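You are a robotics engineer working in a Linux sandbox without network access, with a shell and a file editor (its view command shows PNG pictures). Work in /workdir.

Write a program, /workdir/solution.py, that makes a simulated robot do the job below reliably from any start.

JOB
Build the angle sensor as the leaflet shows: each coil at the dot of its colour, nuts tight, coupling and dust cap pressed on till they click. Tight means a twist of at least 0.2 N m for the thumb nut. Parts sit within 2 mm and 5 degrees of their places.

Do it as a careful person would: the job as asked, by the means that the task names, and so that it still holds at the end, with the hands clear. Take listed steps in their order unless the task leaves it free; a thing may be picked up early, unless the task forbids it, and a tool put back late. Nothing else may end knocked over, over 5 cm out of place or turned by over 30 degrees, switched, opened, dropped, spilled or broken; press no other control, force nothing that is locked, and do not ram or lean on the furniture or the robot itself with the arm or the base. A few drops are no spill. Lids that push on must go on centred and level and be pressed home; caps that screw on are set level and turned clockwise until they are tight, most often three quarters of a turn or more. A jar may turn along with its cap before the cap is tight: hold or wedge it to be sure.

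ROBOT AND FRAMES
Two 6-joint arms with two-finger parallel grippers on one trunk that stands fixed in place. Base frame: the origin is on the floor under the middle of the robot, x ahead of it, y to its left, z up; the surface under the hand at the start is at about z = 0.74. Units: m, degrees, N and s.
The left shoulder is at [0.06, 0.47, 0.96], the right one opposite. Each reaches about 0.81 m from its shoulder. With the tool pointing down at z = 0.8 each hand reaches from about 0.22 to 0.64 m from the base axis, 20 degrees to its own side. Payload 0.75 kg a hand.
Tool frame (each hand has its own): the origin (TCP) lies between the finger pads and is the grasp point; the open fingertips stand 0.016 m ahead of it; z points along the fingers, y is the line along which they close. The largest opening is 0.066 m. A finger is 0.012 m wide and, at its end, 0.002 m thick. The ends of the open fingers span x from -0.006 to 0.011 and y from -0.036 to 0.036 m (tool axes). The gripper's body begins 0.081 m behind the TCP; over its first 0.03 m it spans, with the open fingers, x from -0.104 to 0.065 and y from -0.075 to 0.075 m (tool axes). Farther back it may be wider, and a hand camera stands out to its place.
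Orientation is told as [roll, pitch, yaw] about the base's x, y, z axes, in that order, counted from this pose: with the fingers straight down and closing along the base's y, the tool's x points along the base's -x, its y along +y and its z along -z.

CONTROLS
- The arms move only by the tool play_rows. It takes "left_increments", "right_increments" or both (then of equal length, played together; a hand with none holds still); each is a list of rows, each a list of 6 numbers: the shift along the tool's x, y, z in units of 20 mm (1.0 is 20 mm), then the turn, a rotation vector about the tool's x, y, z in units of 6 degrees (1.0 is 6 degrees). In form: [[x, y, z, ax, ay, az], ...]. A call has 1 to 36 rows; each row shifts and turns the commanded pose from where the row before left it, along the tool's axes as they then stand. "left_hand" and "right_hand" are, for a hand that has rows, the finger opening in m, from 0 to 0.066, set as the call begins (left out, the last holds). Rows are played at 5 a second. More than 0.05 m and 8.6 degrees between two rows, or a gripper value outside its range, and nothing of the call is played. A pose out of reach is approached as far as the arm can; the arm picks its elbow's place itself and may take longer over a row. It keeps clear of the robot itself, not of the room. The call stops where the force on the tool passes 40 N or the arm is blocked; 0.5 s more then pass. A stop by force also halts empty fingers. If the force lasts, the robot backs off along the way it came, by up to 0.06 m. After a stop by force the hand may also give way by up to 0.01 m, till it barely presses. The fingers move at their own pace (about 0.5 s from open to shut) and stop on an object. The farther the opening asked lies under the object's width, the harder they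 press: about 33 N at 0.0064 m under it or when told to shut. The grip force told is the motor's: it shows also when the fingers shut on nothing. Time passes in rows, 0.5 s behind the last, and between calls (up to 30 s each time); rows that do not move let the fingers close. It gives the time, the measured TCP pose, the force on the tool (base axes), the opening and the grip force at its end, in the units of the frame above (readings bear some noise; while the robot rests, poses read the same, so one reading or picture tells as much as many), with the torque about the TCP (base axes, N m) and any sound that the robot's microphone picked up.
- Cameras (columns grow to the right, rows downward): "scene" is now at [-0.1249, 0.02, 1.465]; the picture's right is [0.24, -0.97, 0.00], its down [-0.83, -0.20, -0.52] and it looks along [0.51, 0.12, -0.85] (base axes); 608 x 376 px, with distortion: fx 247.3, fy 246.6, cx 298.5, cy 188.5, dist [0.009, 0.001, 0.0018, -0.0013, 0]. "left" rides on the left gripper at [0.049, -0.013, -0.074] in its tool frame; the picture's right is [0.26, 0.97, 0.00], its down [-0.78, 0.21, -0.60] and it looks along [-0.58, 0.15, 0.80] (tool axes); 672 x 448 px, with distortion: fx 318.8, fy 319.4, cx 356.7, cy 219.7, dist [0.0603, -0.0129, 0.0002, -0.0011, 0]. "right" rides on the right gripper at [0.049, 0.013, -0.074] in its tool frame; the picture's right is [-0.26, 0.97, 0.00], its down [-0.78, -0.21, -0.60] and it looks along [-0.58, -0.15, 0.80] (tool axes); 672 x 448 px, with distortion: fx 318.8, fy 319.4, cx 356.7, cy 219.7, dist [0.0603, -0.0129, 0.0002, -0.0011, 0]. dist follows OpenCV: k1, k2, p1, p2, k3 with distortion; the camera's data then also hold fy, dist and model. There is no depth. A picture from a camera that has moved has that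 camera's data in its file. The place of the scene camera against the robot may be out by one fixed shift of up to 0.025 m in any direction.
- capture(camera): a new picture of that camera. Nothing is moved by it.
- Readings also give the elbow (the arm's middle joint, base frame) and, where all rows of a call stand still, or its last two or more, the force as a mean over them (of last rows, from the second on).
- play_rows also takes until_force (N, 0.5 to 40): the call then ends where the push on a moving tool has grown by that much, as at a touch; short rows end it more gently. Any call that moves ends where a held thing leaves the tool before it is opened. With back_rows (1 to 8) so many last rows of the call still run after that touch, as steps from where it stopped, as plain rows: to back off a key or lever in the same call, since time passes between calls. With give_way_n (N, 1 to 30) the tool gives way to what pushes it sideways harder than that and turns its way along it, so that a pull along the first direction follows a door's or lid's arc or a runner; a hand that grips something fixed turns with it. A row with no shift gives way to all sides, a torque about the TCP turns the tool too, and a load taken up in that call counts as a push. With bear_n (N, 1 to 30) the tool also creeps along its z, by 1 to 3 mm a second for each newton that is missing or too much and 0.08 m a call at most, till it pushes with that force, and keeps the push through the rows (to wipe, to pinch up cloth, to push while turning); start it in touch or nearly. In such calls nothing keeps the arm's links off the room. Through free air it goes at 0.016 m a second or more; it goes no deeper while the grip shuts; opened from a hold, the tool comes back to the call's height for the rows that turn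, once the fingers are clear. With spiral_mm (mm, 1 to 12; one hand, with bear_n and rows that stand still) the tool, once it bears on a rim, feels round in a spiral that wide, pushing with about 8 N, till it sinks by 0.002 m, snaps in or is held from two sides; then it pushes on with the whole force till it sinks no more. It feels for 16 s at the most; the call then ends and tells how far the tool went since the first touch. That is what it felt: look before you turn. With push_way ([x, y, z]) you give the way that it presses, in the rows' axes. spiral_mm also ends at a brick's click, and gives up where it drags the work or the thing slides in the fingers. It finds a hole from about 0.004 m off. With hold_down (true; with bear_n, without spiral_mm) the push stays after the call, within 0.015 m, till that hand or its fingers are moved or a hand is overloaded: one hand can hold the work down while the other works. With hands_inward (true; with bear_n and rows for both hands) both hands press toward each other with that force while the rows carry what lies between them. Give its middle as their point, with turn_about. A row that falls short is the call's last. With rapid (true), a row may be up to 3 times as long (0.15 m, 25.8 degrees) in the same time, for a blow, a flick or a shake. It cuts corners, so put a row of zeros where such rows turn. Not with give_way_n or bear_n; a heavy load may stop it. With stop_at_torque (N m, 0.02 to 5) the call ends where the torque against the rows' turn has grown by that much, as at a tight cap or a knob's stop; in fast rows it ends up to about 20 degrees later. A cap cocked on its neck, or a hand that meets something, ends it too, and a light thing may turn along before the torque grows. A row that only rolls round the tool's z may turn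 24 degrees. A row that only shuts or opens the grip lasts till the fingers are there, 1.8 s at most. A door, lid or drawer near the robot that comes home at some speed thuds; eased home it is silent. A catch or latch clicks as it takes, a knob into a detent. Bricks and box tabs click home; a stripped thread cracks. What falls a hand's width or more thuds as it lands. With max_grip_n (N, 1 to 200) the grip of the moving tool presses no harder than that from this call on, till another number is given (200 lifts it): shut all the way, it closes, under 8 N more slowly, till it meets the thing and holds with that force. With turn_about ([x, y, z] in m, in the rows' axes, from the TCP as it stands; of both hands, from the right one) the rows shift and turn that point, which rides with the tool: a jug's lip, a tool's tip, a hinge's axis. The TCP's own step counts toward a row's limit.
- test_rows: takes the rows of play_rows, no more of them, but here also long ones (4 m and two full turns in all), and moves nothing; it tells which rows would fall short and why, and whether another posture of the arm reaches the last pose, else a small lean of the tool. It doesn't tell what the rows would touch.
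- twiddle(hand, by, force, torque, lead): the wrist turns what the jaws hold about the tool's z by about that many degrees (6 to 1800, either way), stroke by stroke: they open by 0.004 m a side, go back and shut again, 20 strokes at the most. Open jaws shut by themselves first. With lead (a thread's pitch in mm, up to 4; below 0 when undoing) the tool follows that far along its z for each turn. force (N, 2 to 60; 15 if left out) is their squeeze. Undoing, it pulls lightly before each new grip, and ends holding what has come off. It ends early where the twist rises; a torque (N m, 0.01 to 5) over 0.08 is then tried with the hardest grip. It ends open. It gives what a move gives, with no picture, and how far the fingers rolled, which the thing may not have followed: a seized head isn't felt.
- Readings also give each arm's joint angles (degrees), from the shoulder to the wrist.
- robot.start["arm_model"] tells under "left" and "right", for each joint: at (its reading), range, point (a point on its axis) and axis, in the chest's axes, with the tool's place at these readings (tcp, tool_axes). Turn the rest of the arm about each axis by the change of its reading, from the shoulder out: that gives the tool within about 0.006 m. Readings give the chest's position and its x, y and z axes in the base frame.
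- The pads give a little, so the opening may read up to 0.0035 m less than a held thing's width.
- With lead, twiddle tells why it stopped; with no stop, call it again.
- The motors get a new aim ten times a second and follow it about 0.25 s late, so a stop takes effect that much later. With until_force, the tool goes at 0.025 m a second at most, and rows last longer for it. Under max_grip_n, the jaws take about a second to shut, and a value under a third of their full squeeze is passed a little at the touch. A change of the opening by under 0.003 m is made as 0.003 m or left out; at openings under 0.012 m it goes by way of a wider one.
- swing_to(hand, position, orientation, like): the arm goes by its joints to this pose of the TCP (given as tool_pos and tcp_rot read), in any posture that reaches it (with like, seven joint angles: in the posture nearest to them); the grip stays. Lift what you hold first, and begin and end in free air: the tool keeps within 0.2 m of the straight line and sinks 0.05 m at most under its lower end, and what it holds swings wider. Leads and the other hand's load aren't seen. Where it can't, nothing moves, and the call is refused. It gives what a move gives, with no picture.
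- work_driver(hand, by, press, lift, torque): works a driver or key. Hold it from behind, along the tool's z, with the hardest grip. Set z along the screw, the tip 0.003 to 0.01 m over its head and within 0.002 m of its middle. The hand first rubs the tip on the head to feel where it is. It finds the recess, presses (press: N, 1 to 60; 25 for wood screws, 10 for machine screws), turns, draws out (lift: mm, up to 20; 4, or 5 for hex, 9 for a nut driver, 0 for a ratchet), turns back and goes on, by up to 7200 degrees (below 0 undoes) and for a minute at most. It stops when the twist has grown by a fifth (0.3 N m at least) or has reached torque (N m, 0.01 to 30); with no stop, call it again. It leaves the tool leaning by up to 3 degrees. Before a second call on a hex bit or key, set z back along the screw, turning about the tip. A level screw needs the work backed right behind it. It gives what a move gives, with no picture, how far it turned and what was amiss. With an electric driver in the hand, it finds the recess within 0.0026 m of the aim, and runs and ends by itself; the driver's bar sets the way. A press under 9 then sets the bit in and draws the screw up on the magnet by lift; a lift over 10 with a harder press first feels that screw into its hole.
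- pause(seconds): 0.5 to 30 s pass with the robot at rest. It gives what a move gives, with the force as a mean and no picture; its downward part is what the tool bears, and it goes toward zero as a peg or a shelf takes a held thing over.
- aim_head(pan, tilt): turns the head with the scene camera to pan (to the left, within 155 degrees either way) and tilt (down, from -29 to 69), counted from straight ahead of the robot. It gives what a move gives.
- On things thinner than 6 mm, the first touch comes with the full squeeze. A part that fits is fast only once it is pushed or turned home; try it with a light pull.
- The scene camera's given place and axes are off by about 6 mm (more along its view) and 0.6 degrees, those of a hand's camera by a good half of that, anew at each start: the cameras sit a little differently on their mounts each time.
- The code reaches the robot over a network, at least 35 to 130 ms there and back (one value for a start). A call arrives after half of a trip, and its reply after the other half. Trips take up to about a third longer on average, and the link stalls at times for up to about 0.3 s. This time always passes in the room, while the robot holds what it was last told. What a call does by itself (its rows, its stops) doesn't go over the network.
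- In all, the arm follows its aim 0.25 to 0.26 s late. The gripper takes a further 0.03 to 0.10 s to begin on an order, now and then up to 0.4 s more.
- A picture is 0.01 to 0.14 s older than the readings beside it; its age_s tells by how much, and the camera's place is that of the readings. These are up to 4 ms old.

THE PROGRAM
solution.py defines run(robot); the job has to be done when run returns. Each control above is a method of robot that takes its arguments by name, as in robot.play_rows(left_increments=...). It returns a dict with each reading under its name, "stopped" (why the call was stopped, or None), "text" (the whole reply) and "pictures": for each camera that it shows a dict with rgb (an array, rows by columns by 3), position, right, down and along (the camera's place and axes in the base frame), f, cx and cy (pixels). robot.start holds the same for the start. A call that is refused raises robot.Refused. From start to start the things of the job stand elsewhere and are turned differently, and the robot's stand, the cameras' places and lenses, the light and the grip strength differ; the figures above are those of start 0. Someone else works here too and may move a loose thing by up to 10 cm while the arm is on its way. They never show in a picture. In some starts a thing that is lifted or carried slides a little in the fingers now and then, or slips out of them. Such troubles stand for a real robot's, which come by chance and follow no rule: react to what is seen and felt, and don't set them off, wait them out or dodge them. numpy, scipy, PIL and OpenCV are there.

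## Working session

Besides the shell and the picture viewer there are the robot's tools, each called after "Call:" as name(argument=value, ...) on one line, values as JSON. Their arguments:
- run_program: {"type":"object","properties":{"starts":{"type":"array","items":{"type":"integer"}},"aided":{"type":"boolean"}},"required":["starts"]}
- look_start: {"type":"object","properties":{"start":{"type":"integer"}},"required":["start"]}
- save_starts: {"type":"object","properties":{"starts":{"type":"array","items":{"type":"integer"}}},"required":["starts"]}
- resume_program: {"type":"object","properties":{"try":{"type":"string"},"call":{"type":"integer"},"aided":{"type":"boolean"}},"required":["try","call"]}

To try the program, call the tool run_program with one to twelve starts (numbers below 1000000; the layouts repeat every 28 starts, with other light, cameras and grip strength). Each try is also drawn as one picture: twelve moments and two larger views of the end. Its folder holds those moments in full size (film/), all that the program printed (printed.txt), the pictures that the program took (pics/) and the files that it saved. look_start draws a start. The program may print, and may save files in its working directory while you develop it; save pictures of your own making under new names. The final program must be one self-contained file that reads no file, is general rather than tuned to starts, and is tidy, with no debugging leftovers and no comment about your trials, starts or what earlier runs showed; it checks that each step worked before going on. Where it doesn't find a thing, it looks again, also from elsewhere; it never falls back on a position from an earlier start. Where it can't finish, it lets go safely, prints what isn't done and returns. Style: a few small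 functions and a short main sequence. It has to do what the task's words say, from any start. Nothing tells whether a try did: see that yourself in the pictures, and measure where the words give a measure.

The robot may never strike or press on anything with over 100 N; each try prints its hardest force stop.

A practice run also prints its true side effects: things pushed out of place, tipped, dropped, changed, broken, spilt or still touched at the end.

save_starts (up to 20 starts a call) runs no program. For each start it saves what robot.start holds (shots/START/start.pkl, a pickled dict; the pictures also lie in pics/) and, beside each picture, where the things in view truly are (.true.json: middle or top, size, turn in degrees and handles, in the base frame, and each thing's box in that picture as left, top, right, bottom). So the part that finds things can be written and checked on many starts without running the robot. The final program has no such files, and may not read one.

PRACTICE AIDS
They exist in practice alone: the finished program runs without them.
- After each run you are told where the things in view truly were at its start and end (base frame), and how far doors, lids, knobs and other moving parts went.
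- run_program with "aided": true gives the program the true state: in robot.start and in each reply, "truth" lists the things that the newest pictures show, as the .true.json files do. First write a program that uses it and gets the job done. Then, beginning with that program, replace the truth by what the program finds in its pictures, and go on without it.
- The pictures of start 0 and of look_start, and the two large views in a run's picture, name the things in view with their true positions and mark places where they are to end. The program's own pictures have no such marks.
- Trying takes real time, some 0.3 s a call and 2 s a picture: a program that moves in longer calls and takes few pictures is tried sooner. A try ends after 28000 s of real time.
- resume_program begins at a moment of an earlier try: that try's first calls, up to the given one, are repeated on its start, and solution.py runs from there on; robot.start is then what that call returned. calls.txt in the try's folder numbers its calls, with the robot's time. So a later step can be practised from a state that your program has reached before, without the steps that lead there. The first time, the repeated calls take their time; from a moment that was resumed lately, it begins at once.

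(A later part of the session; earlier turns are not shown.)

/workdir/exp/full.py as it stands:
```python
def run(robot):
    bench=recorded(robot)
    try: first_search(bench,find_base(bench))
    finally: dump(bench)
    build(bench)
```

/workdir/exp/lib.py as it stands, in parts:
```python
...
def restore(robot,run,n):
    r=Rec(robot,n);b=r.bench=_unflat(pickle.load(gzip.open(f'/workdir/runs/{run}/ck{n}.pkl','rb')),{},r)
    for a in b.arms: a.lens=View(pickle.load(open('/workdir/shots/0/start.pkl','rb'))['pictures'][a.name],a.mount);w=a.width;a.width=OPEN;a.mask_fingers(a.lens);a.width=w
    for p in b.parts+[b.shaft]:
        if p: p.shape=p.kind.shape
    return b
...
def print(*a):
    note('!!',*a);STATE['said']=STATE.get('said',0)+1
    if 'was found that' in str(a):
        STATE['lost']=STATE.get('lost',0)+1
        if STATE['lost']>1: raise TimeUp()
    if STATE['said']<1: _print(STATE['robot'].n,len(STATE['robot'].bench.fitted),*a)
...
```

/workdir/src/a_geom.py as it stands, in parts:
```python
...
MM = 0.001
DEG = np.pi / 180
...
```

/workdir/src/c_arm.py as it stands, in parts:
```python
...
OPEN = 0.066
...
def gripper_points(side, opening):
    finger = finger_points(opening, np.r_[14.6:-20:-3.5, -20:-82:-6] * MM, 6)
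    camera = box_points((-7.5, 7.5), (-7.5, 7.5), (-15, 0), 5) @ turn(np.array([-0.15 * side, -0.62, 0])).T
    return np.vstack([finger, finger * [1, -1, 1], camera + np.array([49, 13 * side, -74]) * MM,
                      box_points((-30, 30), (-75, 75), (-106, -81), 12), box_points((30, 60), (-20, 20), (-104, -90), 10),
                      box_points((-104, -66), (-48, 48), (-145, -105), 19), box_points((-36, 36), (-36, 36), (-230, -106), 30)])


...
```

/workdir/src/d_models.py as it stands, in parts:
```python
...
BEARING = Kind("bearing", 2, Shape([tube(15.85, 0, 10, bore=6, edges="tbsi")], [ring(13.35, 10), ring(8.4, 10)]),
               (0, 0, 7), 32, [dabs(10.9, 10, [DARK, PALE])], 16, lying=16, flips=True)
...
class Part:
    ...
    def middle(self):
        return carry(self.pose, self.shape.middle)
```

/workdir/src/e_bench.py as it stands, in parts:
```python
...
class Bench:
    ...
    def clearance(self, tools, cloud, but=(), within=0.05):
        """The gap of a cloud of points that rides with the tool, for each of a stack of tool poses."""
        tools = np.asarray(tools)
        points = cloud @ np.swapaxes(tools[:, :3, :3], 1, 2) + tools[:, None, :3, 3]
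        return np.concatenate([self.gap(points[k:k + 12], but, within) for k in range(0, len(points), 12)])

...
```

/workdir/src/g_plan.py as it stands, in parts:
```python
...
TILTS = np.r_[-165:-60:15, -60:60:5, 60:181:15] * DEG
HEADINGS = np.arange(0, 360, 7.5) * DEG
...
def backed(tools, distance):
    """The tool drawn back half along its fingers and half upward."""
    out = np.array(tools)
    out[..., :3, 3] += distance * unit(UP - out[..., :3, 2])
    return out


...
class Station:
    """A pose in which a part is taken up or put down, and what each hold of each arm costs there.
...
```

```bash
cd /workdir; cat > t61.py <<'E'
from t53 import *
import re
for run in('053_start35','053_start16','050_start4','053_start10','053_start27'):
  cks=sorted(int(re.findall(r'ck(\d+)',f)[0]) for f in glob.glob(f'runs/{run}/ck*'));far=None
  for n in(cks[0],cks[11]):
    b=restore(R,run,n);far=far or max((p for p in b.parts if p.kind is BEARING),key=lambda p:p.middle[0])
    if n==cks[0]: relief=b.relief
    b.relief=relief;b.parts=[p for p in b.parts if p.kind is not BEARING]+[far];p=far
    s=Station(b,p,p.pose);out=[]
    for k,arm in enumerate(b.arms):
        near,wide=(gripper_points(arm.side,o) for o in(.04,OPEN))
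        for i,j in zip(*np.nonzero(s.reach[k]<5)):
            t=s.tools[i,j][None];g=[b.clearance(w,c,[p],.03)[0]/MM for w,c in((t,near[near[:,2]<.002]),(backed(t,.02),near),(backed(t,.05),wide))]
            out.append((round(min(g),1),arm.name[0],round(TILTS[i]/DEG),HEADINGS[j]/DEG//1,round(s.reach[k,i,j],1),np.round(g).astype(int).tolist()))
    print(run,n);[print('   ',*o) for o in sorted(out,reverse=True)[:4]]
E
python t61.py
```

```text
053_start35 88
    1.6 r 50 52.0 2.5 [2, 4, 2]
    0.3 r -45 232.0 2.5 [0, 3, 1]
    -1.0 r 45 37.0 1.9 [2, -1, -1]
    -1.3 r 50 45.0 2.2 [-1, -1, -1]
053_start35 483
    -1.6 r 55 52.0 2.7 [-2, 2, 3]
    -1.6 r -45 232.0 2.5 [-2, 1, 1]
    -1.9 r 50 52.0 2.5 [-2, 1, 2]
    -4.9 r 45 37.0 1.9 [-3, -5, -1]
053_start16 87
    -1.2 l 50 330.0 2.7 [1, -1, -1]
    -1.3 l 50 322.0 2.6 [-1, 1, -1]
    -2.7 l 55 337.0 3.0 [-3, -1, -2]
    -4.1 l 55 315.0 2.9 [-4, 1, 5]
053_start16 439
    -0.5 l 55 315.0 2.9 [0, 0, 4]
    -3.6 l 50 322.0 2.6 [-4, -1, -1]
    -4.6 l 60 315.0 3.2 [-5, 0, 5]
    -5.1 l -50 135.0 2.8 [-5, 0, 4]
050_start4 86
    0.3 l 45 142.0 2.2 [0, 1, 2]
    0.2 l 40 97.0 1.1 [1, 0, 12]
    0.2 l -35 307.0 1.2 [0, 6, 15]
    0.2 l -40 300.0 1.0 [0, 1, 7]
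050_start4 403
    0.2 l 40 97.0 1.1 [1, 0, 12]
    0.1 l 35 97.0 1.7 [0, 6, 17]
    -0.6 l 35 127.0 1.7 [-1, 11, 16]
    -1.1 l 35 119.0 1.3 [-1, 9, 13]
053_start10 84
    2.6 l 35 195.0 2.1 [3, 13, 26]
    1.9 l 35 172.0 1.6 [2, 8, 21]
    1.8 l 35 187.0 1.5 [2, 18, 30]
    1.7 l -35 14.0 1.4 [2, 5, 12]
053_start10 361
    -0.6 l 35 180.0 1.4 [-1, 11, 17]
    -0.7 l 35 172.0 1.6 [-1, 6, 21]
    -2.5 l 40 157.0 2.1 [-2, -2, 4]
    -2.6 l 35 187.0 1.5 [-3, 2, 4]
053_start27 83
    12.0 l 35 330.0 2.0 [12, 22, 25]
    10.2 l -35 135.0 1.9 [10, 22, 30]
    8.4 l 40 330.0 1.2 [8, 20, 25]
    7.8 l 40 337.0 1.3 [8, 19, 18]
053_start27 366
    12.0 l 35 330.0 2.0 [12, 22, 25]
    11.1 l 40 315.0 1.5 [11, 22, 30]
    11.0 l 40 330.0 1.2 [11, 19, 25]
    11.0 l 40 322.0 1.2 [11, 22, 30]
```

```bash
cd /workdir && ls && wc -l src/*.py exp/lib.py exp/full.py && cat mk.sh && cat src/a_geom.py src/c_arm.py
```

```text
both.sh
cams7.pkl
cams7b.pkl
dev.py
ed.py
exp
mk.sh
mont.py
nt.sh
pics
runs
shots
show.py
sm.sh
solution.py
src
src_old1
src_old2
src_old3
start0
sub.py
t1.py
t10.py
t11.py
t12.py
t13.py
t14.py
t15.py
t16.py
t17.py
t18.py
t19.py
t2.py
t20.py
t21.py
t22.py
t23.py
t24.py
t25.py
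t26.py
t27.py
t3.py
t30.py
t31.py
t32.py
t33.py
t34.py
t35.py
t36.py
t4.py
t40.py
t41.py
t42.py
t43.py
t44.py
t45.py
t46.py
t47.py
t48.py
t49.py
t5.py
t50.py
t51.py
t52.py
t53.py
t54.py
t55.py
t56.py
t57.py
t58.py
t59.py
t6.py
t60.py
t61.py
t7.py
t8.py
t9.py
v
    84 src/a_geom.py
   269 src/b_vis.py
   238 src/c_arm.py
    73 src/d_models.py
   275 src/e_bench.py
   231 src/f_survey.py
   202 src/g_plan.py
   200 src/h_hand.py
   448 src/i_build.py
   106 exp/lib.py
     5 exp/full.py
  2131 total
#!/bin/bash
cd /workdir; cat src/*.py exp/lib.py $(for f in "$@"; do echo exp/$f.py; done) > solution.py; python -c "import ast;ast.parse(open('solution.py').read())"
import copy
import functools
import itertools
from collections import namedtuple

import cv2
import numpy as np
from scipy.ndimage import maximum_filter1d
from scipy.optimize import least_squares
from scipy.sparse.csgraph import dijkstra
from scipy.spatial.transform import Rotation

MM = 0.001
DEG = np.pi / 180
UP = np.array([0.0, 0.0, 1.0])


class Mishap(Exception):
    """A step did not work and is to be tried afresh."""


class Slip(Mishap):
    """The held part has left the fingers."""


# ---------------------------------------------------------------- poses

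def turn(vector):
    return cv2.Rodrigues(np.asarray(vector, float))[0]


def turn_of(matrix):
    return Rotation.from_matrix(matrix).as_rotvec()


def rot_y(angle):
    return turn([0, angle, 0])


def rot_z(angle):
    return turn([0, 0, angle])


def pose(place=(0, 0, 0), axes=np.eye(3)):
    out = np.eye(4)
    out[:3, :3], out[:3, 3] = axes, place
    return out


def inv(a):
    return pose(-a[:3, :3].T @ a[:3, 3], a[:3, :3].T)


def carry(a, points):
    return np.asarray(points) @ a[:3, :3].T + a[:3, 3]


def shifted(a, by):
    return pose(a[:3, 3] + by, a[:3, :3])


def nudged(a, step):
    """The pose shifted by step[:3] and turned about its own origin by step[3:]."""
    return pose(a[:3, 3] + step[:3], turn(step[3:]) @ a[:3, :3])


def step_between(a, b):
    return np.r_[b[:3, 3] - a[:3, 3], turn_of(b[:3, :3] @ a[:3, :3].T)]


def unit(v):
    return v / np.maximum(np.linalg.norm(v, axis=-1, keepdims=True), 1e-12)


def polar(radius, degrees):
    return radius * np.cos(degrees * DEG), radius * np.sin(degrees * DEG)


def yaw_of(a):
    return np.arctan2(a[1, 0], a[0, 0])


def wrap(angle):
    return (angle + np.pi) % (2 * np.pi) - np.pi


# ---------------------------------------------------------------- the arms

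SIDES = {"left": -1, "right": 1}
DOWN = np.diag([-1.0, 1.0, -1.0])
UPPER_ARM, UPPER_ARM_BEND, FOREARM, HAND = np.hypot(0.0595, 0.3), np.arctan2(0.0595, 0.3), 0.3, 0.1997
JOINT_LOW = np.array([-75, -98, 28, -169, 10, -169]) * DEG
JOINT_HIGH = np.array([125, 68, 170, 169, 121, 169]) * DEG
FRICTION, FRICTION_PER_SAG = np.array([0.2, 0.1, 0.04, 0.04, 0.06, 0.15]) * DEG, 0.55
STIFFNESS = np.array([3, 4.7, 4, 1, 2.4, 0.2]) / DEG
SCATTER, DRIFT, LOST = (0.6 * MM) ** 2, (0.35 * MM) ** 2, (15 * MM) ** 2  # variances: of a move, per move, after a stop
ROW_UNITS = np.array([20 * MM] * 3 + [6 * DEG] * 3)
OPEN = 0.066
FINGER = np.array([(14.6, -1.4, 9.2, 0.2, 2.3), (-42, -26, 24.3, 5, 27), (-47, -28, 28, 5.4, 29), (-54, -29, 29.8, 6, 30),
                   (-61, -29, 26, 6, 30), (-81, -24, 22, 4, 30)]) * MM  # sections: z, span in x, span in y


def box_points(x, y, z, pitch):
    """Points on the faces of a box whose spans are given in mm."""
    lines = [np.linspace(low, high, int((high - low) / pitch) + 2) for low, high in (x, y, z)]
    grid = np.stack(np.meshgrid(*lines), -1).reshape(-1, 3)
    return grid[((grid == grid.min(0)) | (grid == grid.max(0))).any(1)] * MM


def finger_points(opening, heights, across):
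    """Points round one finger's sections at these heights along the tool."""
    x0, x1, y0, y1 = (np.interp(-heights, -FINGER[:, 0], column)[:, None] for column in FINGER.T[1:])
    a, b = (g.ravel() for g in np.meshgrid(np.linspace(0, 1, across), [0, 0.5, 1]))
    points = np.broadcast_arrays(x0 + a * (x1 - x0), opening / 2 + y0 + b * (y1 - y0), heights[:, None])
    return np.stack(points, -1).reshape(-1, 3)


@functools.lru_cache(64)
def gripper_points(side, opening):
    finger = finger_points(opening, np.r_[14.6:-20:-3.5, -20:-82:-6] * MM, 6)
    camera = box_points((-7.5, 7.5), (-7.5, 7.5), (-15, 0), 5) @ turn(np.array([-0.15 * side, -0.62, 0])).T
    return np.vstack([finger, finger * [1, -1, 1], camera + np.array([49, 13 * side, -74]) * MM,
                      box_points((-30, 30), (-75, 75), (-106, -81), 12), box_points((30, 60), (-20, 20), (-104, -90), 10),
                      box_points((-104, -66), (-48, 48), (-145, -105), 19), box_points((-36, 36), (-36, 36), (-230, -106), 30)])


def shoulder(side):
    return np.array([0.06, -0.47 * side, 0.96])


def tool_pose(side, q):
    heading = rot_z(side * q[0])
    reach = UPPER_ARM * rot_y(q[1] + UPPER_ARM_BEND)[:, 2] + FOREARM * rot_y(q[1] + q[2])[:, 2]
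    axes = heading @ rot_y(q[1] + q[2]) @ rot_z(side * q[3]) @ rot_y(q[4]) @ rot_z(side * q[5])
    return pose(shoulder(side) + heading @ reach + HAND * axes[:, 2], axes)


def joints_for(side, tool):
    """Joint angles for a tool pose or a stack of them; a pose out of reach gives a straight elbow."""
    wrist = tool[..., :3, 3] - HAND * tool[..., :3, 2] - shoulder(side)
    heading = np.arctan2(wrist[..., 1], wrist[..., 0])
    out, up = np.hypot(wrist[..., 0], wrist[..., 1]), wrist[..., 2]
    bend = np.arccos(np.clip((out ** 2 + up ** 2 - UPPER_ARM ** 2 - FOREARM ** 2) / (2 * UPPER_ARM * FOREARM), -1, 1))
    lean = np.arctan2(out, up) - np.arctan2(FOREARM * np.sin(bend), UPPER_ARM + FOREARM * np.cos(bend))
    ch, sh, cp, sp = np.cos(heading), np.sin(heading), np.cos(lean + bend), np.sin(lean + bend)
    forearm = np.stack([ch * cp, sh * cp, -sp, -sh, ch, 0 * ch, ch * sp, sh * sp, cp], -1).reshape(heading.shape + (3, 3))
    m = forearm @ tool[..., :3, :3]
    return np.stack([side * heading, lean - UPPER_ARM_BEND, bend + UPPER_ARM_BEND,
                     side * np.arctan2(m[..., 1, 2], m[..., 0, 2]), np.arccos(np.clip(m[..., 2, 2], -1, 1)),
                     side * np.arctan2(m[..., 2, 1], -m[..., 2, 0])], -1)


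def jacobian(side, q):
    tool = tool_pose(side, q)
    return np.array([step_between(tool, tool_pose(side, q + step)) for step in 1e-5 * np.eye(6)]).T / 1e-5


def sag(side, q):
    """How far the joints give under the weight of the arm."""
    lever = -jacobian(side, q)[2]
    upper, fore = lever[1] - lever[2], FOREARM * np.sin(q[1] + q[2])
    hand = lever[2] - fore
    return np.array([0, 3 * upper + 2.1 * fore + 0.5 * hand, 1.9 * fore + hand, 3.3 * lever[3], 1.6 * lever[4], 0]) * DEG


def line_between(a, b, stride, swing=7 * DEG):
    """Poses along the straight way from a to b, b included."""
    step = step_between(a, b)
    count = max(1, int(np.ceil(max(np.linalg.norm(step[:3]) / stride, np.linalg.norm(step[3:]) / swing) - 0.05)))
    return [nudged(a, step * (k + 1) / count) for k in range(count)]


class Arm:
    """One arm. Poses are true ones: the joints' offsets, sag and friction are allowed for here."""

    def __init__(self, robot, name):
        self.robot, self.name, self.side = robot, name, SIDES[name]
        self.offsets, self.way, self.doubt = np.zeros(6), np.zeros(6), np.full(6, LOST)
        self.heard = ""
        self.take(robot.start)
        self.goal, self.command = self.joints, self.reading
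        self.nominal_mount = self.mount = inv(self.reading) @ camera_pose(robot.start["pictures"][name])
        self.lens = View(robot.start["pictures"][name], self.mount)
        self.mask_fingers(self.lens)

    def take(self, reply):
        axes = Rotation.from_euler("xyz", reply[self.name + "_tcp_rot"], degrees=True).as_matrix() @ DOWN
        self.reading = pose(reply[self.name + "_tool_pos"], axes)
        self.width, self.twist = reply[self.name + "_width"], -axes[:, 2] @ reply[self.name + "_wrist_torque"]
        self.load = reply[self.name + "_ft_force"][2]
        self.heard += reply.get("heard") or ""

    @property
    def joints(self):
        return joints_for(self.side, self.reading) + self.offsets

    @property
    def tool(self):
        return tool_pose(self.side, self.joints)

    def room(self, tools):
        """The least room that any joint has left in these poses; a stretched arm is unsteady and needs more."""
        q = joints_for(self.side, tools) - self.offsets
        return np.minimum((q - JOINT_LOW) * [1, 1, 0.3, 1, 1, 1], JOINT_HIGH - q).min(-1)

    def aim(self, tool):
        """The pose to command next so that the tool comes to this one."""
        q = joints_for(self.side, tool)
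        self.way = np.clip(self.way + (q - self.goal) / (0.04 * DEG), -1, 1)
        self.goal = q
        give = sag(self.side, q)
        q = q - self.offsets - give + (FRICTION + FRICTION_PER_SAG * abs(give)) * self.way
        return tool_pose(self.side, np.clip(q, JOINT_LOW - 4 * DEG, JOINT_HIGH + 4 * DEG))

    def rows_to(self, command, rapid):
        rows = []
        for stop in line_between(self.command, command, 45 * MM, (24 if rapid else 8) * DEG):
            step = inv(self.command) @ stop
            row = np.round(np.r_[step[:3, 3], turn_of(step[:3, :3])] / ROW_UNITS, 2)
            self.command = self.command @ pose((row * ROW_UNITS)[:3], turn((row * ROW_UNITS)[3:]))
            rows.append(row.tolist())
        return rows

    def play(self, rows, opening=None, **options):
        """Plays the rows and returns why they stopped short, if they did; losing a part is a mishap."""
        if opening is not None:
            options[self.name + "_hand"] = float(np.clip(opening, 0, OPEN))
        for first in range(0, len(rows), 36):
            reply = self.robot.play_rows(**{self.name + "_increments": rows[first:first + 36]}, **options)
            self.take(reply)
            if reply["stopped"]:
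                note("STOP", reply["stopped"][:110])
                self.goal, self.command, self.doubt = self.joints, self.reading, np.full(6, LOST)
                if "left the tool" in reply["stopped"]:
                    raise Slip("the part slipped out of the fingers")
                return reply["stopped"]
        return None

    def follow(self, tools, **options):
        return self.play([row for tool in tools for row in self.rows_to(self.aim(tool), "rapid" in options)], **options)

    def learn(self, rows=1):
        """After a move through free air, puts a fair share of the error down to the commanded pose."""
        error = step_between(tool_pose(self.side, self.goal - self.offsets), self.reading)
        stretch = 0.85 / np.tan(np.clip(self.goal[2] - UPPER_ARM_BEND, 0.3, 1.4) / 2)
        doubt = self.doubt + DRIFT * rows
        gain = doubt / (doubt + SCATTER * np.array([1, 1, stretch ** 2, 1, 1, 1]))
        self.goal, self.command, self.doubt = self.joints, nudged(self.command, gain * error), (1 - gain) * doubt

    def move(self, tool, stride=20 * MM, **options):
        return self.follow(line_between(tool_pose(self.side, self.goal), tool, stride), **options)

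    def glide(self, tools, **options):
        """Follows poses that lie in free air."""
        if self.follow(tools, **options):
            raise Mishap("the arm met something on its way")
        self.learn(len(tools))

    def go(self, tool, stride=10 * MM, **options):
        self.glide(line_between(tool_pose(self.side, self.goal), tool, stride), **options)

    def settle(self, tool, points, sideways, height, tries=5):
        """Corrects the tool's pose till points that ride with it are that near their places, or it rests on something."""
        for _ in range(tries):
            miss = carry(self.tool, points) - carry(tool, points)
            if np.linalg.norm(miss[:, :2], axis=1).max() < sideways and abs(miss[:, 2].mean()) < height or self.load > 15:
                break
            self.go(tool)

    def relax(self):
        """Stops pressing on whatever the tool touches."""
        here = self.tool
        self.goal, self.way = self.joints, np.zeros(6)
        self.follow([here] * 2)

    def comes_free(self):
        """Pulls lightly and tells whether what the fingers hold comes along."""
        here, self.goal = self.tool, self.joints
        for heights in ((2, 4, 6), (6.5, 7)):
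            self.follow([shifted(here, z * MM * UP) for z in heights])
            if self.tool[2, 3] > here[2, 3] + 2.5 * MM:
                return True
        self.relax()
        return False

    def leaning(self, tool, depth):
        """The pose to aim at so that the shoulder alone presses down by this much."""
        q = joints_for(self.side, tool)
        return tool_pose(self.side, q + np.eye(6)[1] * depth / np.linalg.norm(tool[:2, 3] - shoulder(self.side)[:2]))

    def pressing(self, tool, point, force):
        """The pose to aim at so that a point that rides with the tool presses straight down with this force."""
        q = joints_for(self.side, tool)
        load = np.r_[-force * UP, np.cross(tool[:3, :3] @ point, -force * UP)]
        return tool_pose(self.side, q + jacobian(self.side, q).T @ load / STIFFNESS)

    def swing(self, tool):
        command = self.aim(tool)
        self.take(self.robot.swing_to(
            hand=self.name, position=command[:3, 3].tolist(),
            orientation=Rotation.from_matrix(command[:3, :3] @ DOWN).as_euler("xyz", degrees=True).tolist(),
            like=np.insert(joints_for(self.side, command) / DEG, 2, 0).tolist()))
        self.command = command

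    def grip(self, opening, **options):
        return self.play([[0] * 6], opening, **options)

    def look(self):
        picture = self.robot.capture(camera=self.name)["pictures"][self.name]
        read = joints_for(self.side, camera_pose(picture) @ inv(self.nominal_mount))
        view = View(picture, tool_pose(self.side, read + self.offsets) @ self.mount)
        view.read_joints = read
        self.mask_fingers(view)
        return view

    def mask_fingers(self, view):
        for (top, *_), (bottom, *_) in zip(FINGER, FINGER[1:]):
            for way in (1, -1):
                pixels = view.pixels(finger_points(self.width, np.linspace(top, bottom, 5), 5) * [1, way, 1], self.mount)
                hull = cv2.convexHull(np.rint(pixels[pixels[:, 0] > -999]).astype(np.int32))
                cv2.fillConvexPoly(view.free, hull, 0)
                cv2.polylines(view.free, [hull], True, 0, 7 if top == FINGER[0, 0] else 15)
```

```bash
cd /workdir && cat src/d_models.py src/e_bench.py
```

```text
# ---------------------------------------------------------------- the sensor and its parts (mm)

TABLE, BASE_TOP = 0.74, 0.76
CORES = [polar(40, 30 + 60 * k) for k in range(6)]
DOTS = [polar(60, 30 + 60 * k) for k in range(6)]
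RODS = [polar(60, 120 * k) for k in range(3)]
FIXTURE = (81.4, 104.6)
CORNERS = [(1, 1), (-1, 1), (-1, -1), (1, -1)]

BASE = Shape(
    [tube(69.3, -8.5, 0, edges="t"), tube(20.9, 0, 5.8, bore=16.5, edges="ti")]
    + [tube(4.75, 0, 22.5, at, edges="bs") for at in CORES] + [tube(3.53, 22.5, 24.85, at, edges="t") for at in CORES]
    + [tube(2.77, 0, 47, at, edges="s") for at in RODS] + [tube(3, 47, 57.4, at, edges="ts") for at in RODS]
    + [tube(4.32, -8.5, -5.74, (69.94 * a, 93.03 * b), edges="t") for a, b in CORNERS],
    [ring(3.26, 0.1, at) for at in DOTS],
    polygon([(FIXTURE[0] * a, FIXTURE[1] * b) for a, b in CORNERS], -8.5)
    + polygon([(-60.9 + 4.6 * a, 13.14 * b) for a, b in CORNERS], 0.1))

CONNECTOR = (-45, 0)


def dabs(radius, z, colours, at=(0, 0)):
    """Points on a circle (mm) and the colour classes in which they should show."""
    return np.array([np.add(polar(radius, a), at).tolist() + [z] for a in range(0, 360, 30)]) * MM, colours


class Kind:
    """A sort of part, in mm. The fingertips take it at grip, where it is that wide. Its first dabs mark a patch
    of that radius by which it is spotted. lying is the height of its axis when it lies on its side, and clarity
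    how well its edges show at best."""

    def __init__(self, name, count, shape, grip, width, paint, patch, lying=None, keyed=False, flips=False, clarity=1.0):
        self.name, self.count, self.shape, self.paint, self.keyed, self.flips = name, count, shape, paint, keyed, flips
        self.grip, self.width, self.patch, self.lying = np.array(grip) * MM, width * MM, patch * MM, lying and lying * MM
        self.height, self.clarity = float(shape.tubes[:, 3].max()), clarity
        self.long = not keyed and self.height > 2 * self.lying


COIL = Shape([tube(12, 0.1, 1.5, bore=5.3, edges="bj"), tube(11, 1.5, 24.5, bore=5.3, edges=""), tube(11.5, 7.1, 19),
              tube(12, 24.5, 25.9, bore=5.3, edges="ti")])
COILS = {colour: Kind(name + " coil", 2, COIL, (0, 0, 18), 24, [dabs(9, 13, [colour])], 12, lying=12, flips=True)
         for name, colour in (("red", RED), ("yellow", YELLOW), ("blue", BLUE))}
BEARING = Kind("bearing", 2, Shape([tube(15.85, 0, 10, bore=6, edges="tbsi")], [ring(13.35, 10), ring(8.4, 10)]),
               (0, 0, 7), 32, [dabs(10.9, 10, [DARK, PALE])], 16, lying=16, flips=True)
SHAFT = Kind("magnet shaft", 1, Shape([tube(5.75, 0, 12, edges="bs"), tube(18.9, 12, 32), tube(5.8, 32, 68),
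                                       tube(3.9, 68, 77.5, edges="s"), tube(3.1, 77.5, 79, edges="t")]),
             (0, 0, 52), 11.6, [dabs(14, 22, [DARK])], 17, lying=19, clarity=0.8)
SPACER = Kind("spacer", 3, Shape([tube(7.1, 0, 37.9, bore=3.15, edges="tbsij")]), (0, 0, 27), 14,
              [dabs(4, 19, [PALE]), dabs(4.5, 4, [PALE]), dabs(4.5, 34, [PALE])], 7, lying=7, flips=True)
BOARD = Kind("circuit board", 1, Shape([tube(68, 0, 1.9, bore=9.8, edges="ti"), tube(9, 1.9, 15, CONNECTOR), tube(6.8, 15, 26, CONNECTOR)],
                                       [ring(radius, 1.9, at) for at in RODS for radius in (3.25, 6.1)]),
             CONNECTOR + (9,), 18, [dabs(25, 2, [GREEN]), dabs(4, 22, [DARK], CONNECTOR)], 68, keyed=True, clarity=0.9)
PLATE = Kind("end plate", 1, Shape([tube(70, 8, 12, bore=10, edges="tb"), tube(21, 12, 22, bore=17.1, edges="tbsi"),
                                    tube(21, 12, 15, bore=10.1, edges="i")] + [tube(6.5, 0, 8, at, edges="bs") for at in RODS],
                                   [ring(3.25, 12, at) for at in RODS] + [ring(10.15, 12, CONNECTOR)]),
             (0, 0, 17.5), 42, [dabs(29, 12, [PALE]), dabs(5, 10, [MAT, GREEN, DARK], CONNECTOR)], 70, keyed=True)
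NUT = Kind("thumb nut", 3, Shape([tube(7, 0, 5, bore=3.45, edges="bj"), tube(12.9, 5, 13.4, bore=3.45, edges="bs"),
                                  tube(12.7, 13.4, 14, bore=3.45, edges="ti")]),
           (0, 0, 9.5), 26, [dabs(8, 13, [YELLOW])], 13, lying=13)
CAP = Kind("dust cap", 1, Shape([tube(10.4, 0, 13.7)], [ring(7, 0)]), (0, 0, 8), 21, [dabs(6, 7, [DARK])], 10, lying=10.4)
COUPLING = Kind("coupling", 1, Shape([tube(12.05, 0, 15.5)], [ring(4, 0)]), (0, 0, 9), 24, [dabs(7, 8, [ORANGE])], 12, lying=12)
KINDS = [BOARD, PLATE, SHAFT, *COILS.values(), BEARING, SPACER, NUT, COUPLING, CAP]


class Part:
    def __init__(self, kind, place):
        self.kind, self.shape, self.pose = kind, kind.shape, place

    @property
    def middle(self):
        return carry(self.pose, self.shape.middle)


# ---------------------------------------------------------------- the bench: where things are and what is in the way

class Chart:
    """A grid over the table, rows along x and columns along y."""

    def __init__(self, pitch, x=(0.0, 0.96), y=(-0.72, 0.72)):
        self.pitch, self.corner = pitch, np.array([x[0], y[0]])
        self.xy = np.stack(np.meshgrid(np.arange(*x, pitch), np.arange(*y, pitch), indexing="ij"), -1)

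    def points(self, z):
        return np.dstack([self.xy, np.full(self.xy.shape[:2], z)])

    def cells(self, points):
        index = np.clip(np.rint((points[..., :2] - self.corner) / self.pitch), 0, np.array(self.xy.shape[:2]) - 1).astype(int)
        return index[..., 0], index[..., 1]


CHART = Chart(3 * MM)
PLATFORM_EDGE, PLATFORM_TOP = 0.185, 0.836


def disc(diameter):
    """A round kernel for masks on the chart."""
    size = int(diameter / CHART.pitch / 2) * 2 + 1
    return cv2.getStructuringElement(cv2.MORPH_ELLIPSE, (size, size))


def opened(mask, diameter):
    return cv2.morphologyEx(mask.astype(np.uint8), cv2.MORPH_OPEN, disc(diameter)) > 0


def grown(mask, by):
    return cv2.dilate(mask.astype(np.uint8), disc(2 * by)) > 0


def on_fixture(bench, points, margin=0.0):
    return (abs(carry(inv(bench.base), points)[..., :2]) < np.array(FIXTURE) * MM + margin).all(-1)


def footprint(part, margin):
    """The cells of the chart that a part covers."""
    near = np.linalg.norm(CHART.xy - part.middle[:2], axis=-1) < part.shape.size + margin
    if part.kind.long:
        near[near] = part.shape.gap(carry(inv(part.pose), CHART.points(part.middle[2])[near])) < margin
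        near |= np.linalg.norm(CHART.xy - carry(part.pose, part.kind.paint[0][0].mean(0))[:2], axis=-1) < part.kind.patch + margin
    return near


def skyline(bench, covered, least_size):
    """Heights to keep above where something large covers the mat behind the work, as the leaning leaflet does."""
    solid = opened(covered & (CHART.xy[..., 0] > bench.base[0, 3]) & ~on_fixture(bench, CHART.points(TABLE), 0.015), 0.03)
    _, labels = cv2.connectedComponents(solid.astype(np.uint8))
    tall = grown(np.isin(labels, labels[opened(solid, least_size)]), 0.012)
    return TABLE + tall * np.minimum(0.05 + 1.6 * np.cumsum(tall, 0) * CHART.pitch, 0.28)


class Bench:
    def __init__(self, robot):
        self.robot = robot
        self.arms = [Arm(robot, name) for name in SIDES]
        self.base, self.sensor, self.sightings, self.dots = None, BASE, [], np.zeros((len(DOTS), BLUE + 1))
        self.parts, self.fitted, self.doubted, self.grip, self.shaft = [], [], [], None, None
        self.relief = np.full(CHART.xy.shape[:2], PLATFORM_TOP)
        self.top = self.bare = self.mat = self.dark = None
        self.chance = np.random.default_rng(0)

    def things(self, but=()):
        """Shapes and poses of the sensor as far as it is built, of its shaft while that leans, and of the loose parts."""
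        return [(self.sensor, self.base)] + [(p.shape, p.pose) for p in [self.shaft] + self.parts if p and p not in but]

    def hold(self, grip):
        self.grip, self.parts = grip, [part for part in self.parts if part is not grip.part]

    def headroom(self, place):
        """How far to lift a part from this pose before it can be carried off."""
        top = BASE_TOP + (0.08 if SHAFT in self.fitted else 0.058)
        return top + 0.012 - place[2, 3] if on_fixture(self, place[:3, 3]) else 0.05

    def gap(self, points, but=(), within=0.05):
        """How far sets of points (last but one axis) keep from everything on the bench, up to within."""
        flat = points.reshape(-1, 3)
        platform = np.hypot(*np.maximum(flat[:, ::2] - [PLATFORM_EDGE, PLATFORM_TOP], 0).T) - 4 * MM
        gaps = np.minimum(np.minimum(flat[:, 2] - self.relief[CHART.cells(flat)], platform), within)
        low = np.flatnonzero(flat[:, 2] < BASE_TOP + 0.09 + within)
        some = flat[low]
        least, most = some.min(0, initial=9) - within, some.max(0, initial=-9) + within
        for shape, place in self.things(but):
            middle = carry(place, shape.middle)
            if ((middle + shape.size > least) & (middle - shape.size < most)).all():
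                near = low[np.einsum("ij,ij->i", some - middle, some - middle) < (shape.size + within) ** 2]
                gaps[near] = np.minimum(gaps[near], shape.gap(carry(inv(place), flat[near])))
        return gaps.reshape(points.shape[:-1]).min(-1)

    def clearance(self, tools, cloud, but=(), within=0.05):
        """The gap of a cloud of points that rides with the tool, for each of a stack of tool poses."""
        tools = np.asarray(tools)
        points = cloud @ np.swapaxes(tools[:, :3, :3], 1, 2) + tools[:, None, :3, 3]
        return np.concatenate([self.gap(points[k:k + 12], but, within) for k in range(0, len(points), 12)])

    def travel(self, arm, tool, **options):
        """Takes the tool to a pose in free air, arching over what lies between."""
        start, end = arm.goal, joints_for(arm.side, tool)
        cloud = gripper_points(arm.side, options.get("opening", arm.width))[::2]
        if self.grip and self.grip.arm is arm:
            cloud = np.vstack([cloud, self.grip.on_tool(self.grip.part.shape.points[::3])])
        best = None
        for arch in np.array([0, 4, 8, 14, 22, 32]) * DEG:
            def at(t):
                return tool_pose(arm.side, start + t * (end - start) - [0, arch * np.sin(np.pi * t), 0, 0, 0, 0])
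            probes = [at(t) for t in np.linspace(0, 1, 25)]
            gaps = self.clearance(probes, cloud)
            merit = min((gaps - min(gaps[0], gaps[-1], 0.03)).min(), -0.003) - 0.001 * arch
            if best is None or merit > best[0]:
                steps = abs(np.array([step_between(a, b) for a, b in zip(probes, probes[1:])]))
                count = max(np.linalg.norm(steps[:, :3], axis=1).sum() / 0.032, np.linalg.norm(steps[:, 3:], axis=1).sum() / (6 * DEG))
                t = np.linspace(0, 1, int(count) + 2)[1:]
                best = merit, [at(k) for k in t - 0.04 * np.sin(2 * np.pi * t)]
            if merit > -0.004:
                break
        arm.glide(best[1], **options)

    def park(self, arm):
        if np.linalg.norm(arm.tool[:3, 3] - parked(arm)[:3, 3]) > 0.03:
            self.travel(arm, parked(arm))

    def make_way(self, arm):
        for other in self.arms:
            if other is not arm:
                self.park(other)


def parked(arm):
    return pose([0.28, -0.46 * arm.side, 1.02], DOWN)


def tool_axes(heading, tilt, roll=0.0):
    """Tool axes with the fingers leaning from straight down toward a heading."""
    angles = np.stack(np.broadcast_arrays(heading, -np.asarray(tilt), roll), -1)
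    return Rotation.from_euler("ZYZ", angles.reshape(-1, 3)).as_matrix() @ DOWN


def stack(places, axes):
    out = np.tile(np.eye(4), (len(axes), 1, 1))
    out[:, :3, :3], out[:, :3, 3] = axes, places
    return out


def heading_to(arm, point):
    way = np.asarray(point)[..., :2] - shoulder(arm.side)[:2]
    return np.arctan2(way[..., 1], way[..., 0])


def viewpoints(bench, arm, target, distances, rolls=(0,), margin=0.03):
    """Safe tool poses from which the hand camera has the target in the clear part of its picture."""
    grid = np.meshgrid(np.arange(-75, 76, 25) * DEG, np.arange(-20, 51, 10) * DEG, np.array(rolls) * DEG, distances)
    swerve, tilt, roll, distance = (g.ravel() for g in grid)
    axes = tool_axes(heading_to(arm, target) + swerve, tilt, roll)
    ahead = carry(arm.mount, np.outer(distance, unit(np.array([0, -0.29, 1]))))
    tools = stack(target - (axes @ ahead[..., None])[..., 0], axes)
    tools = tools[arm.room(tools) > 2 * DEG]
    return tools[bench.clearance(tools, gripper_points(arm.side, OPEN)[::3]) > margin] if len(tools) else tools


# ---------------------------------------------------------------- finding the base and calibrating the arms

def find_fixture(view):
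    """A rough pose of the base, from the blue plate that shows round it, and how well that fits."""
    pixels = view.pixels(CHART.points(BASE_TOP - 5 * MM))
    red, green, blue = np.moveaxis(view.sample(view.rgb, pixels) + 12.0, -1, 0)
    blueness = np.clip(np.log(blue / np.maximum(red, green)) / 0.1 - 1, -1, 1)
    blueness *= view.shows(pixels)
    offsets = np.stack(np.mgrid[-50:51, -50:51], -1) * CHART.pitch / MM
    best = (-np.inf,)
    for yaw in np.arange(-90, 90, 4) * DEG:
        beyond = (abs(offsets @ rot_z(yaw)[:2, :2]) - FIXTURE).max(-1)
        blue_part = (beyond < 0) & (np.linalg.norm(offsets, axis=-1) > 70)
        rest = (beyond < 18) & ~blue_part
        match = cv2.filter2D(blueness.astype(np.float32), -1, (blue_part / blue_part.sum() - rest / rest.sum()) / 2)
        cell = np.unravel_index(match.argmax(), match.shape)
        best = max(best, (match[cell], yaw, cell))
    return pose(np.r_[CHART.xy[best[2]], BASE_TOP], rot_z(best[1])), best[0]


def sight_base(bench, arm):
    """Looks at the base with a camera whose pose is still uncertain and notes what it sees."""
    view = arm.look()
    rough, _ = find_fixture(view)
    guesses = [rough @ pose(axes=rot_z(a * DEG)) for a in (0, -4, 4, 180, 176, 184)]
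    if any(s[0] is arm for s in bench.sightings):
        guesses = [bench.base] + guesses
    best = None
    for guess in guesses:
        fit = search_shape(view, BASE, guess, spread_of(12, 4, lever=guess[:3, 3] - view.camera[:3, 3]), reach=22, count=2,
                           reaches=(8, 6, 4, 3, 3, 2, 2, 1.5))
        if best is None or fit.score > best.score:
            best = fit
        if best.score > 0.55 and bench.sightings:
            break
    log("base", view, arm, fit=best)
    if best.score > 0.36 and best.count > 250:
        noise = np.linalg.inv(best.information) + spread_of(0.2, 0.05)
        bench.sightings.append((arm, view.read_joints, inv(view.camera) @ best.pose, np.linalg.cholesky(np.linalg.inv(noise)).T))
        if len(bench.sightings) == 1:
            bench.base = best.pose
        colours = view.colours(carry(best.pose, np.c_[DOTS, np.zeros(len(DOTS))] * MM))
        bench.dots += colours[:, None] == np.arange(BLUE + 1)
        calibrate(bench)


def calibrate(bench):
    """Finds the base's pose, the joints' offsets and the cameras' mounts that explain all sightings."""
    sigma = np.tile(np.r_[np.array([1, 1, 1, 2.5, 2.5, 3]) * DEG, [2.2 * MM] * 3, [0.35 * DEG] * 3], 2)
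    first = pose(np.r_[bench.base[:2, 3], BASE_TOP], rot_z(yaw_of(bench.base)))

    def adopt(x):
        bench.base = nudged(first, np.array([x[0], x[1], 0, 0, 0, x[2]]) * 0.01)
        for arm, values in zip(bench.arms, (x[3:] * sigma).reshape(2, 12)):
            arm.goal = arm.goal + values[:6] - arm.offsets
            arm.offsets, arm.mount = values[:6], nudged(arm.nominal_mount, values[6:])

    def misfit(x):
        adopt(x)
        return np.concatenate([x[3:]] + [
            weight @ step_between(bench.base, tool_pose(arm.side, joints + arm.offsets) @ arm.mount @ seen)
            for arm, joints, seen, weight in bench.sightings])

    now = np.concatenate([np.r_[arm.offsets, step_between(arm.nominal_mount, arm.mount)] for arm in bench.arms])
    adopt(least_squares(misfit, np.r_[0, 0, 0, now / sigma], loss="soft_l1", f_scale=2, max_nfev=25).x)


def overview(bench):
    """Finds the base roughly with the head camera, and what stands tall behind it."""
    found = []
    for pan, tilt in ((0, 50), (0, 40), (25, 50), (-25, 50)):
        bench.robot.aim_head(pan=pan, tilt=tilt)
        picture = bench.robot.capture(camera="scene")["pictures"]["scene"]
        view = View(picture, camera_pose(picture))
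        found.append(find_fixture(view) + (view,))
        log("scene", view, None, found=found[-1][:2])
        if found[-1][1] > 0.45:
            break
    bench.base, _, view = max(found, key=lambda f: f[1])
    bench.relief = np.maximum(PLATFORM_TOP, skyline(bench, view.colours(CHART.points(TABLE)) != MAT, 0.17))
    return view


def calibrate_arm(bench, arm):
    """Sights the base from postures that differ as much as they can."""
    tools = viewpoints(bench, arm, bench.base[:3, 3], (0.22, 0.27, 0.33, 0.39), (-140, -90, -45, 0, 45, 90, 140), 0.045)
    eyes = (tools @ arm.mount)[:, :3, 3] - bench.base[:3, 3]
    quality = unit(eyes)[:, 2] / np.linalg.norm(eyes, axis=1)
    joints = joints_for(arm.side, tools) * [3, 2, 2, 1.5, 1.5, 0.7]
    chosen = [np.argmax(quality * (1 - 0.3 * abs(joints[:, 5])))]
    while len(chosen) < 9:
        apart = np.linalg.norm(joints[:, None] - joints[chosen], axis=-1).min(1)
        chosen.append(np.argmax(apart * quality ** 2))
    for index in chosen[:1] + sorted(chosen[1:], key=lambda k: joints[k, 5]):
        bench.travel(arm, tools[index])
        sight_base(bench, arm)
    bench.park(arm)


def find_base(bench):
    """Finds the base and calibrates both arms on it; returns the head camera's view, set right by the base."""
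    for arm in bench.arms:
        arm.swing(parked(arm))
    view = overview(bench)
    rough = bench.base
    for arm in sorted(bench.arms, key=lambda a: np.linalg.norm(shoulder(a.side) - rough[:3, 3])):
        calibrate_arm(bench, arm)
    view.camera = shifted(view.camera, bench.base[:3, 3] - rough[:3, 3])
    bench.relief = np.maximum(PLATFORM_TOP, skyline(bench, view.colours(CHART.points(TABLE)) != MAT, 0.17))
    return view
```

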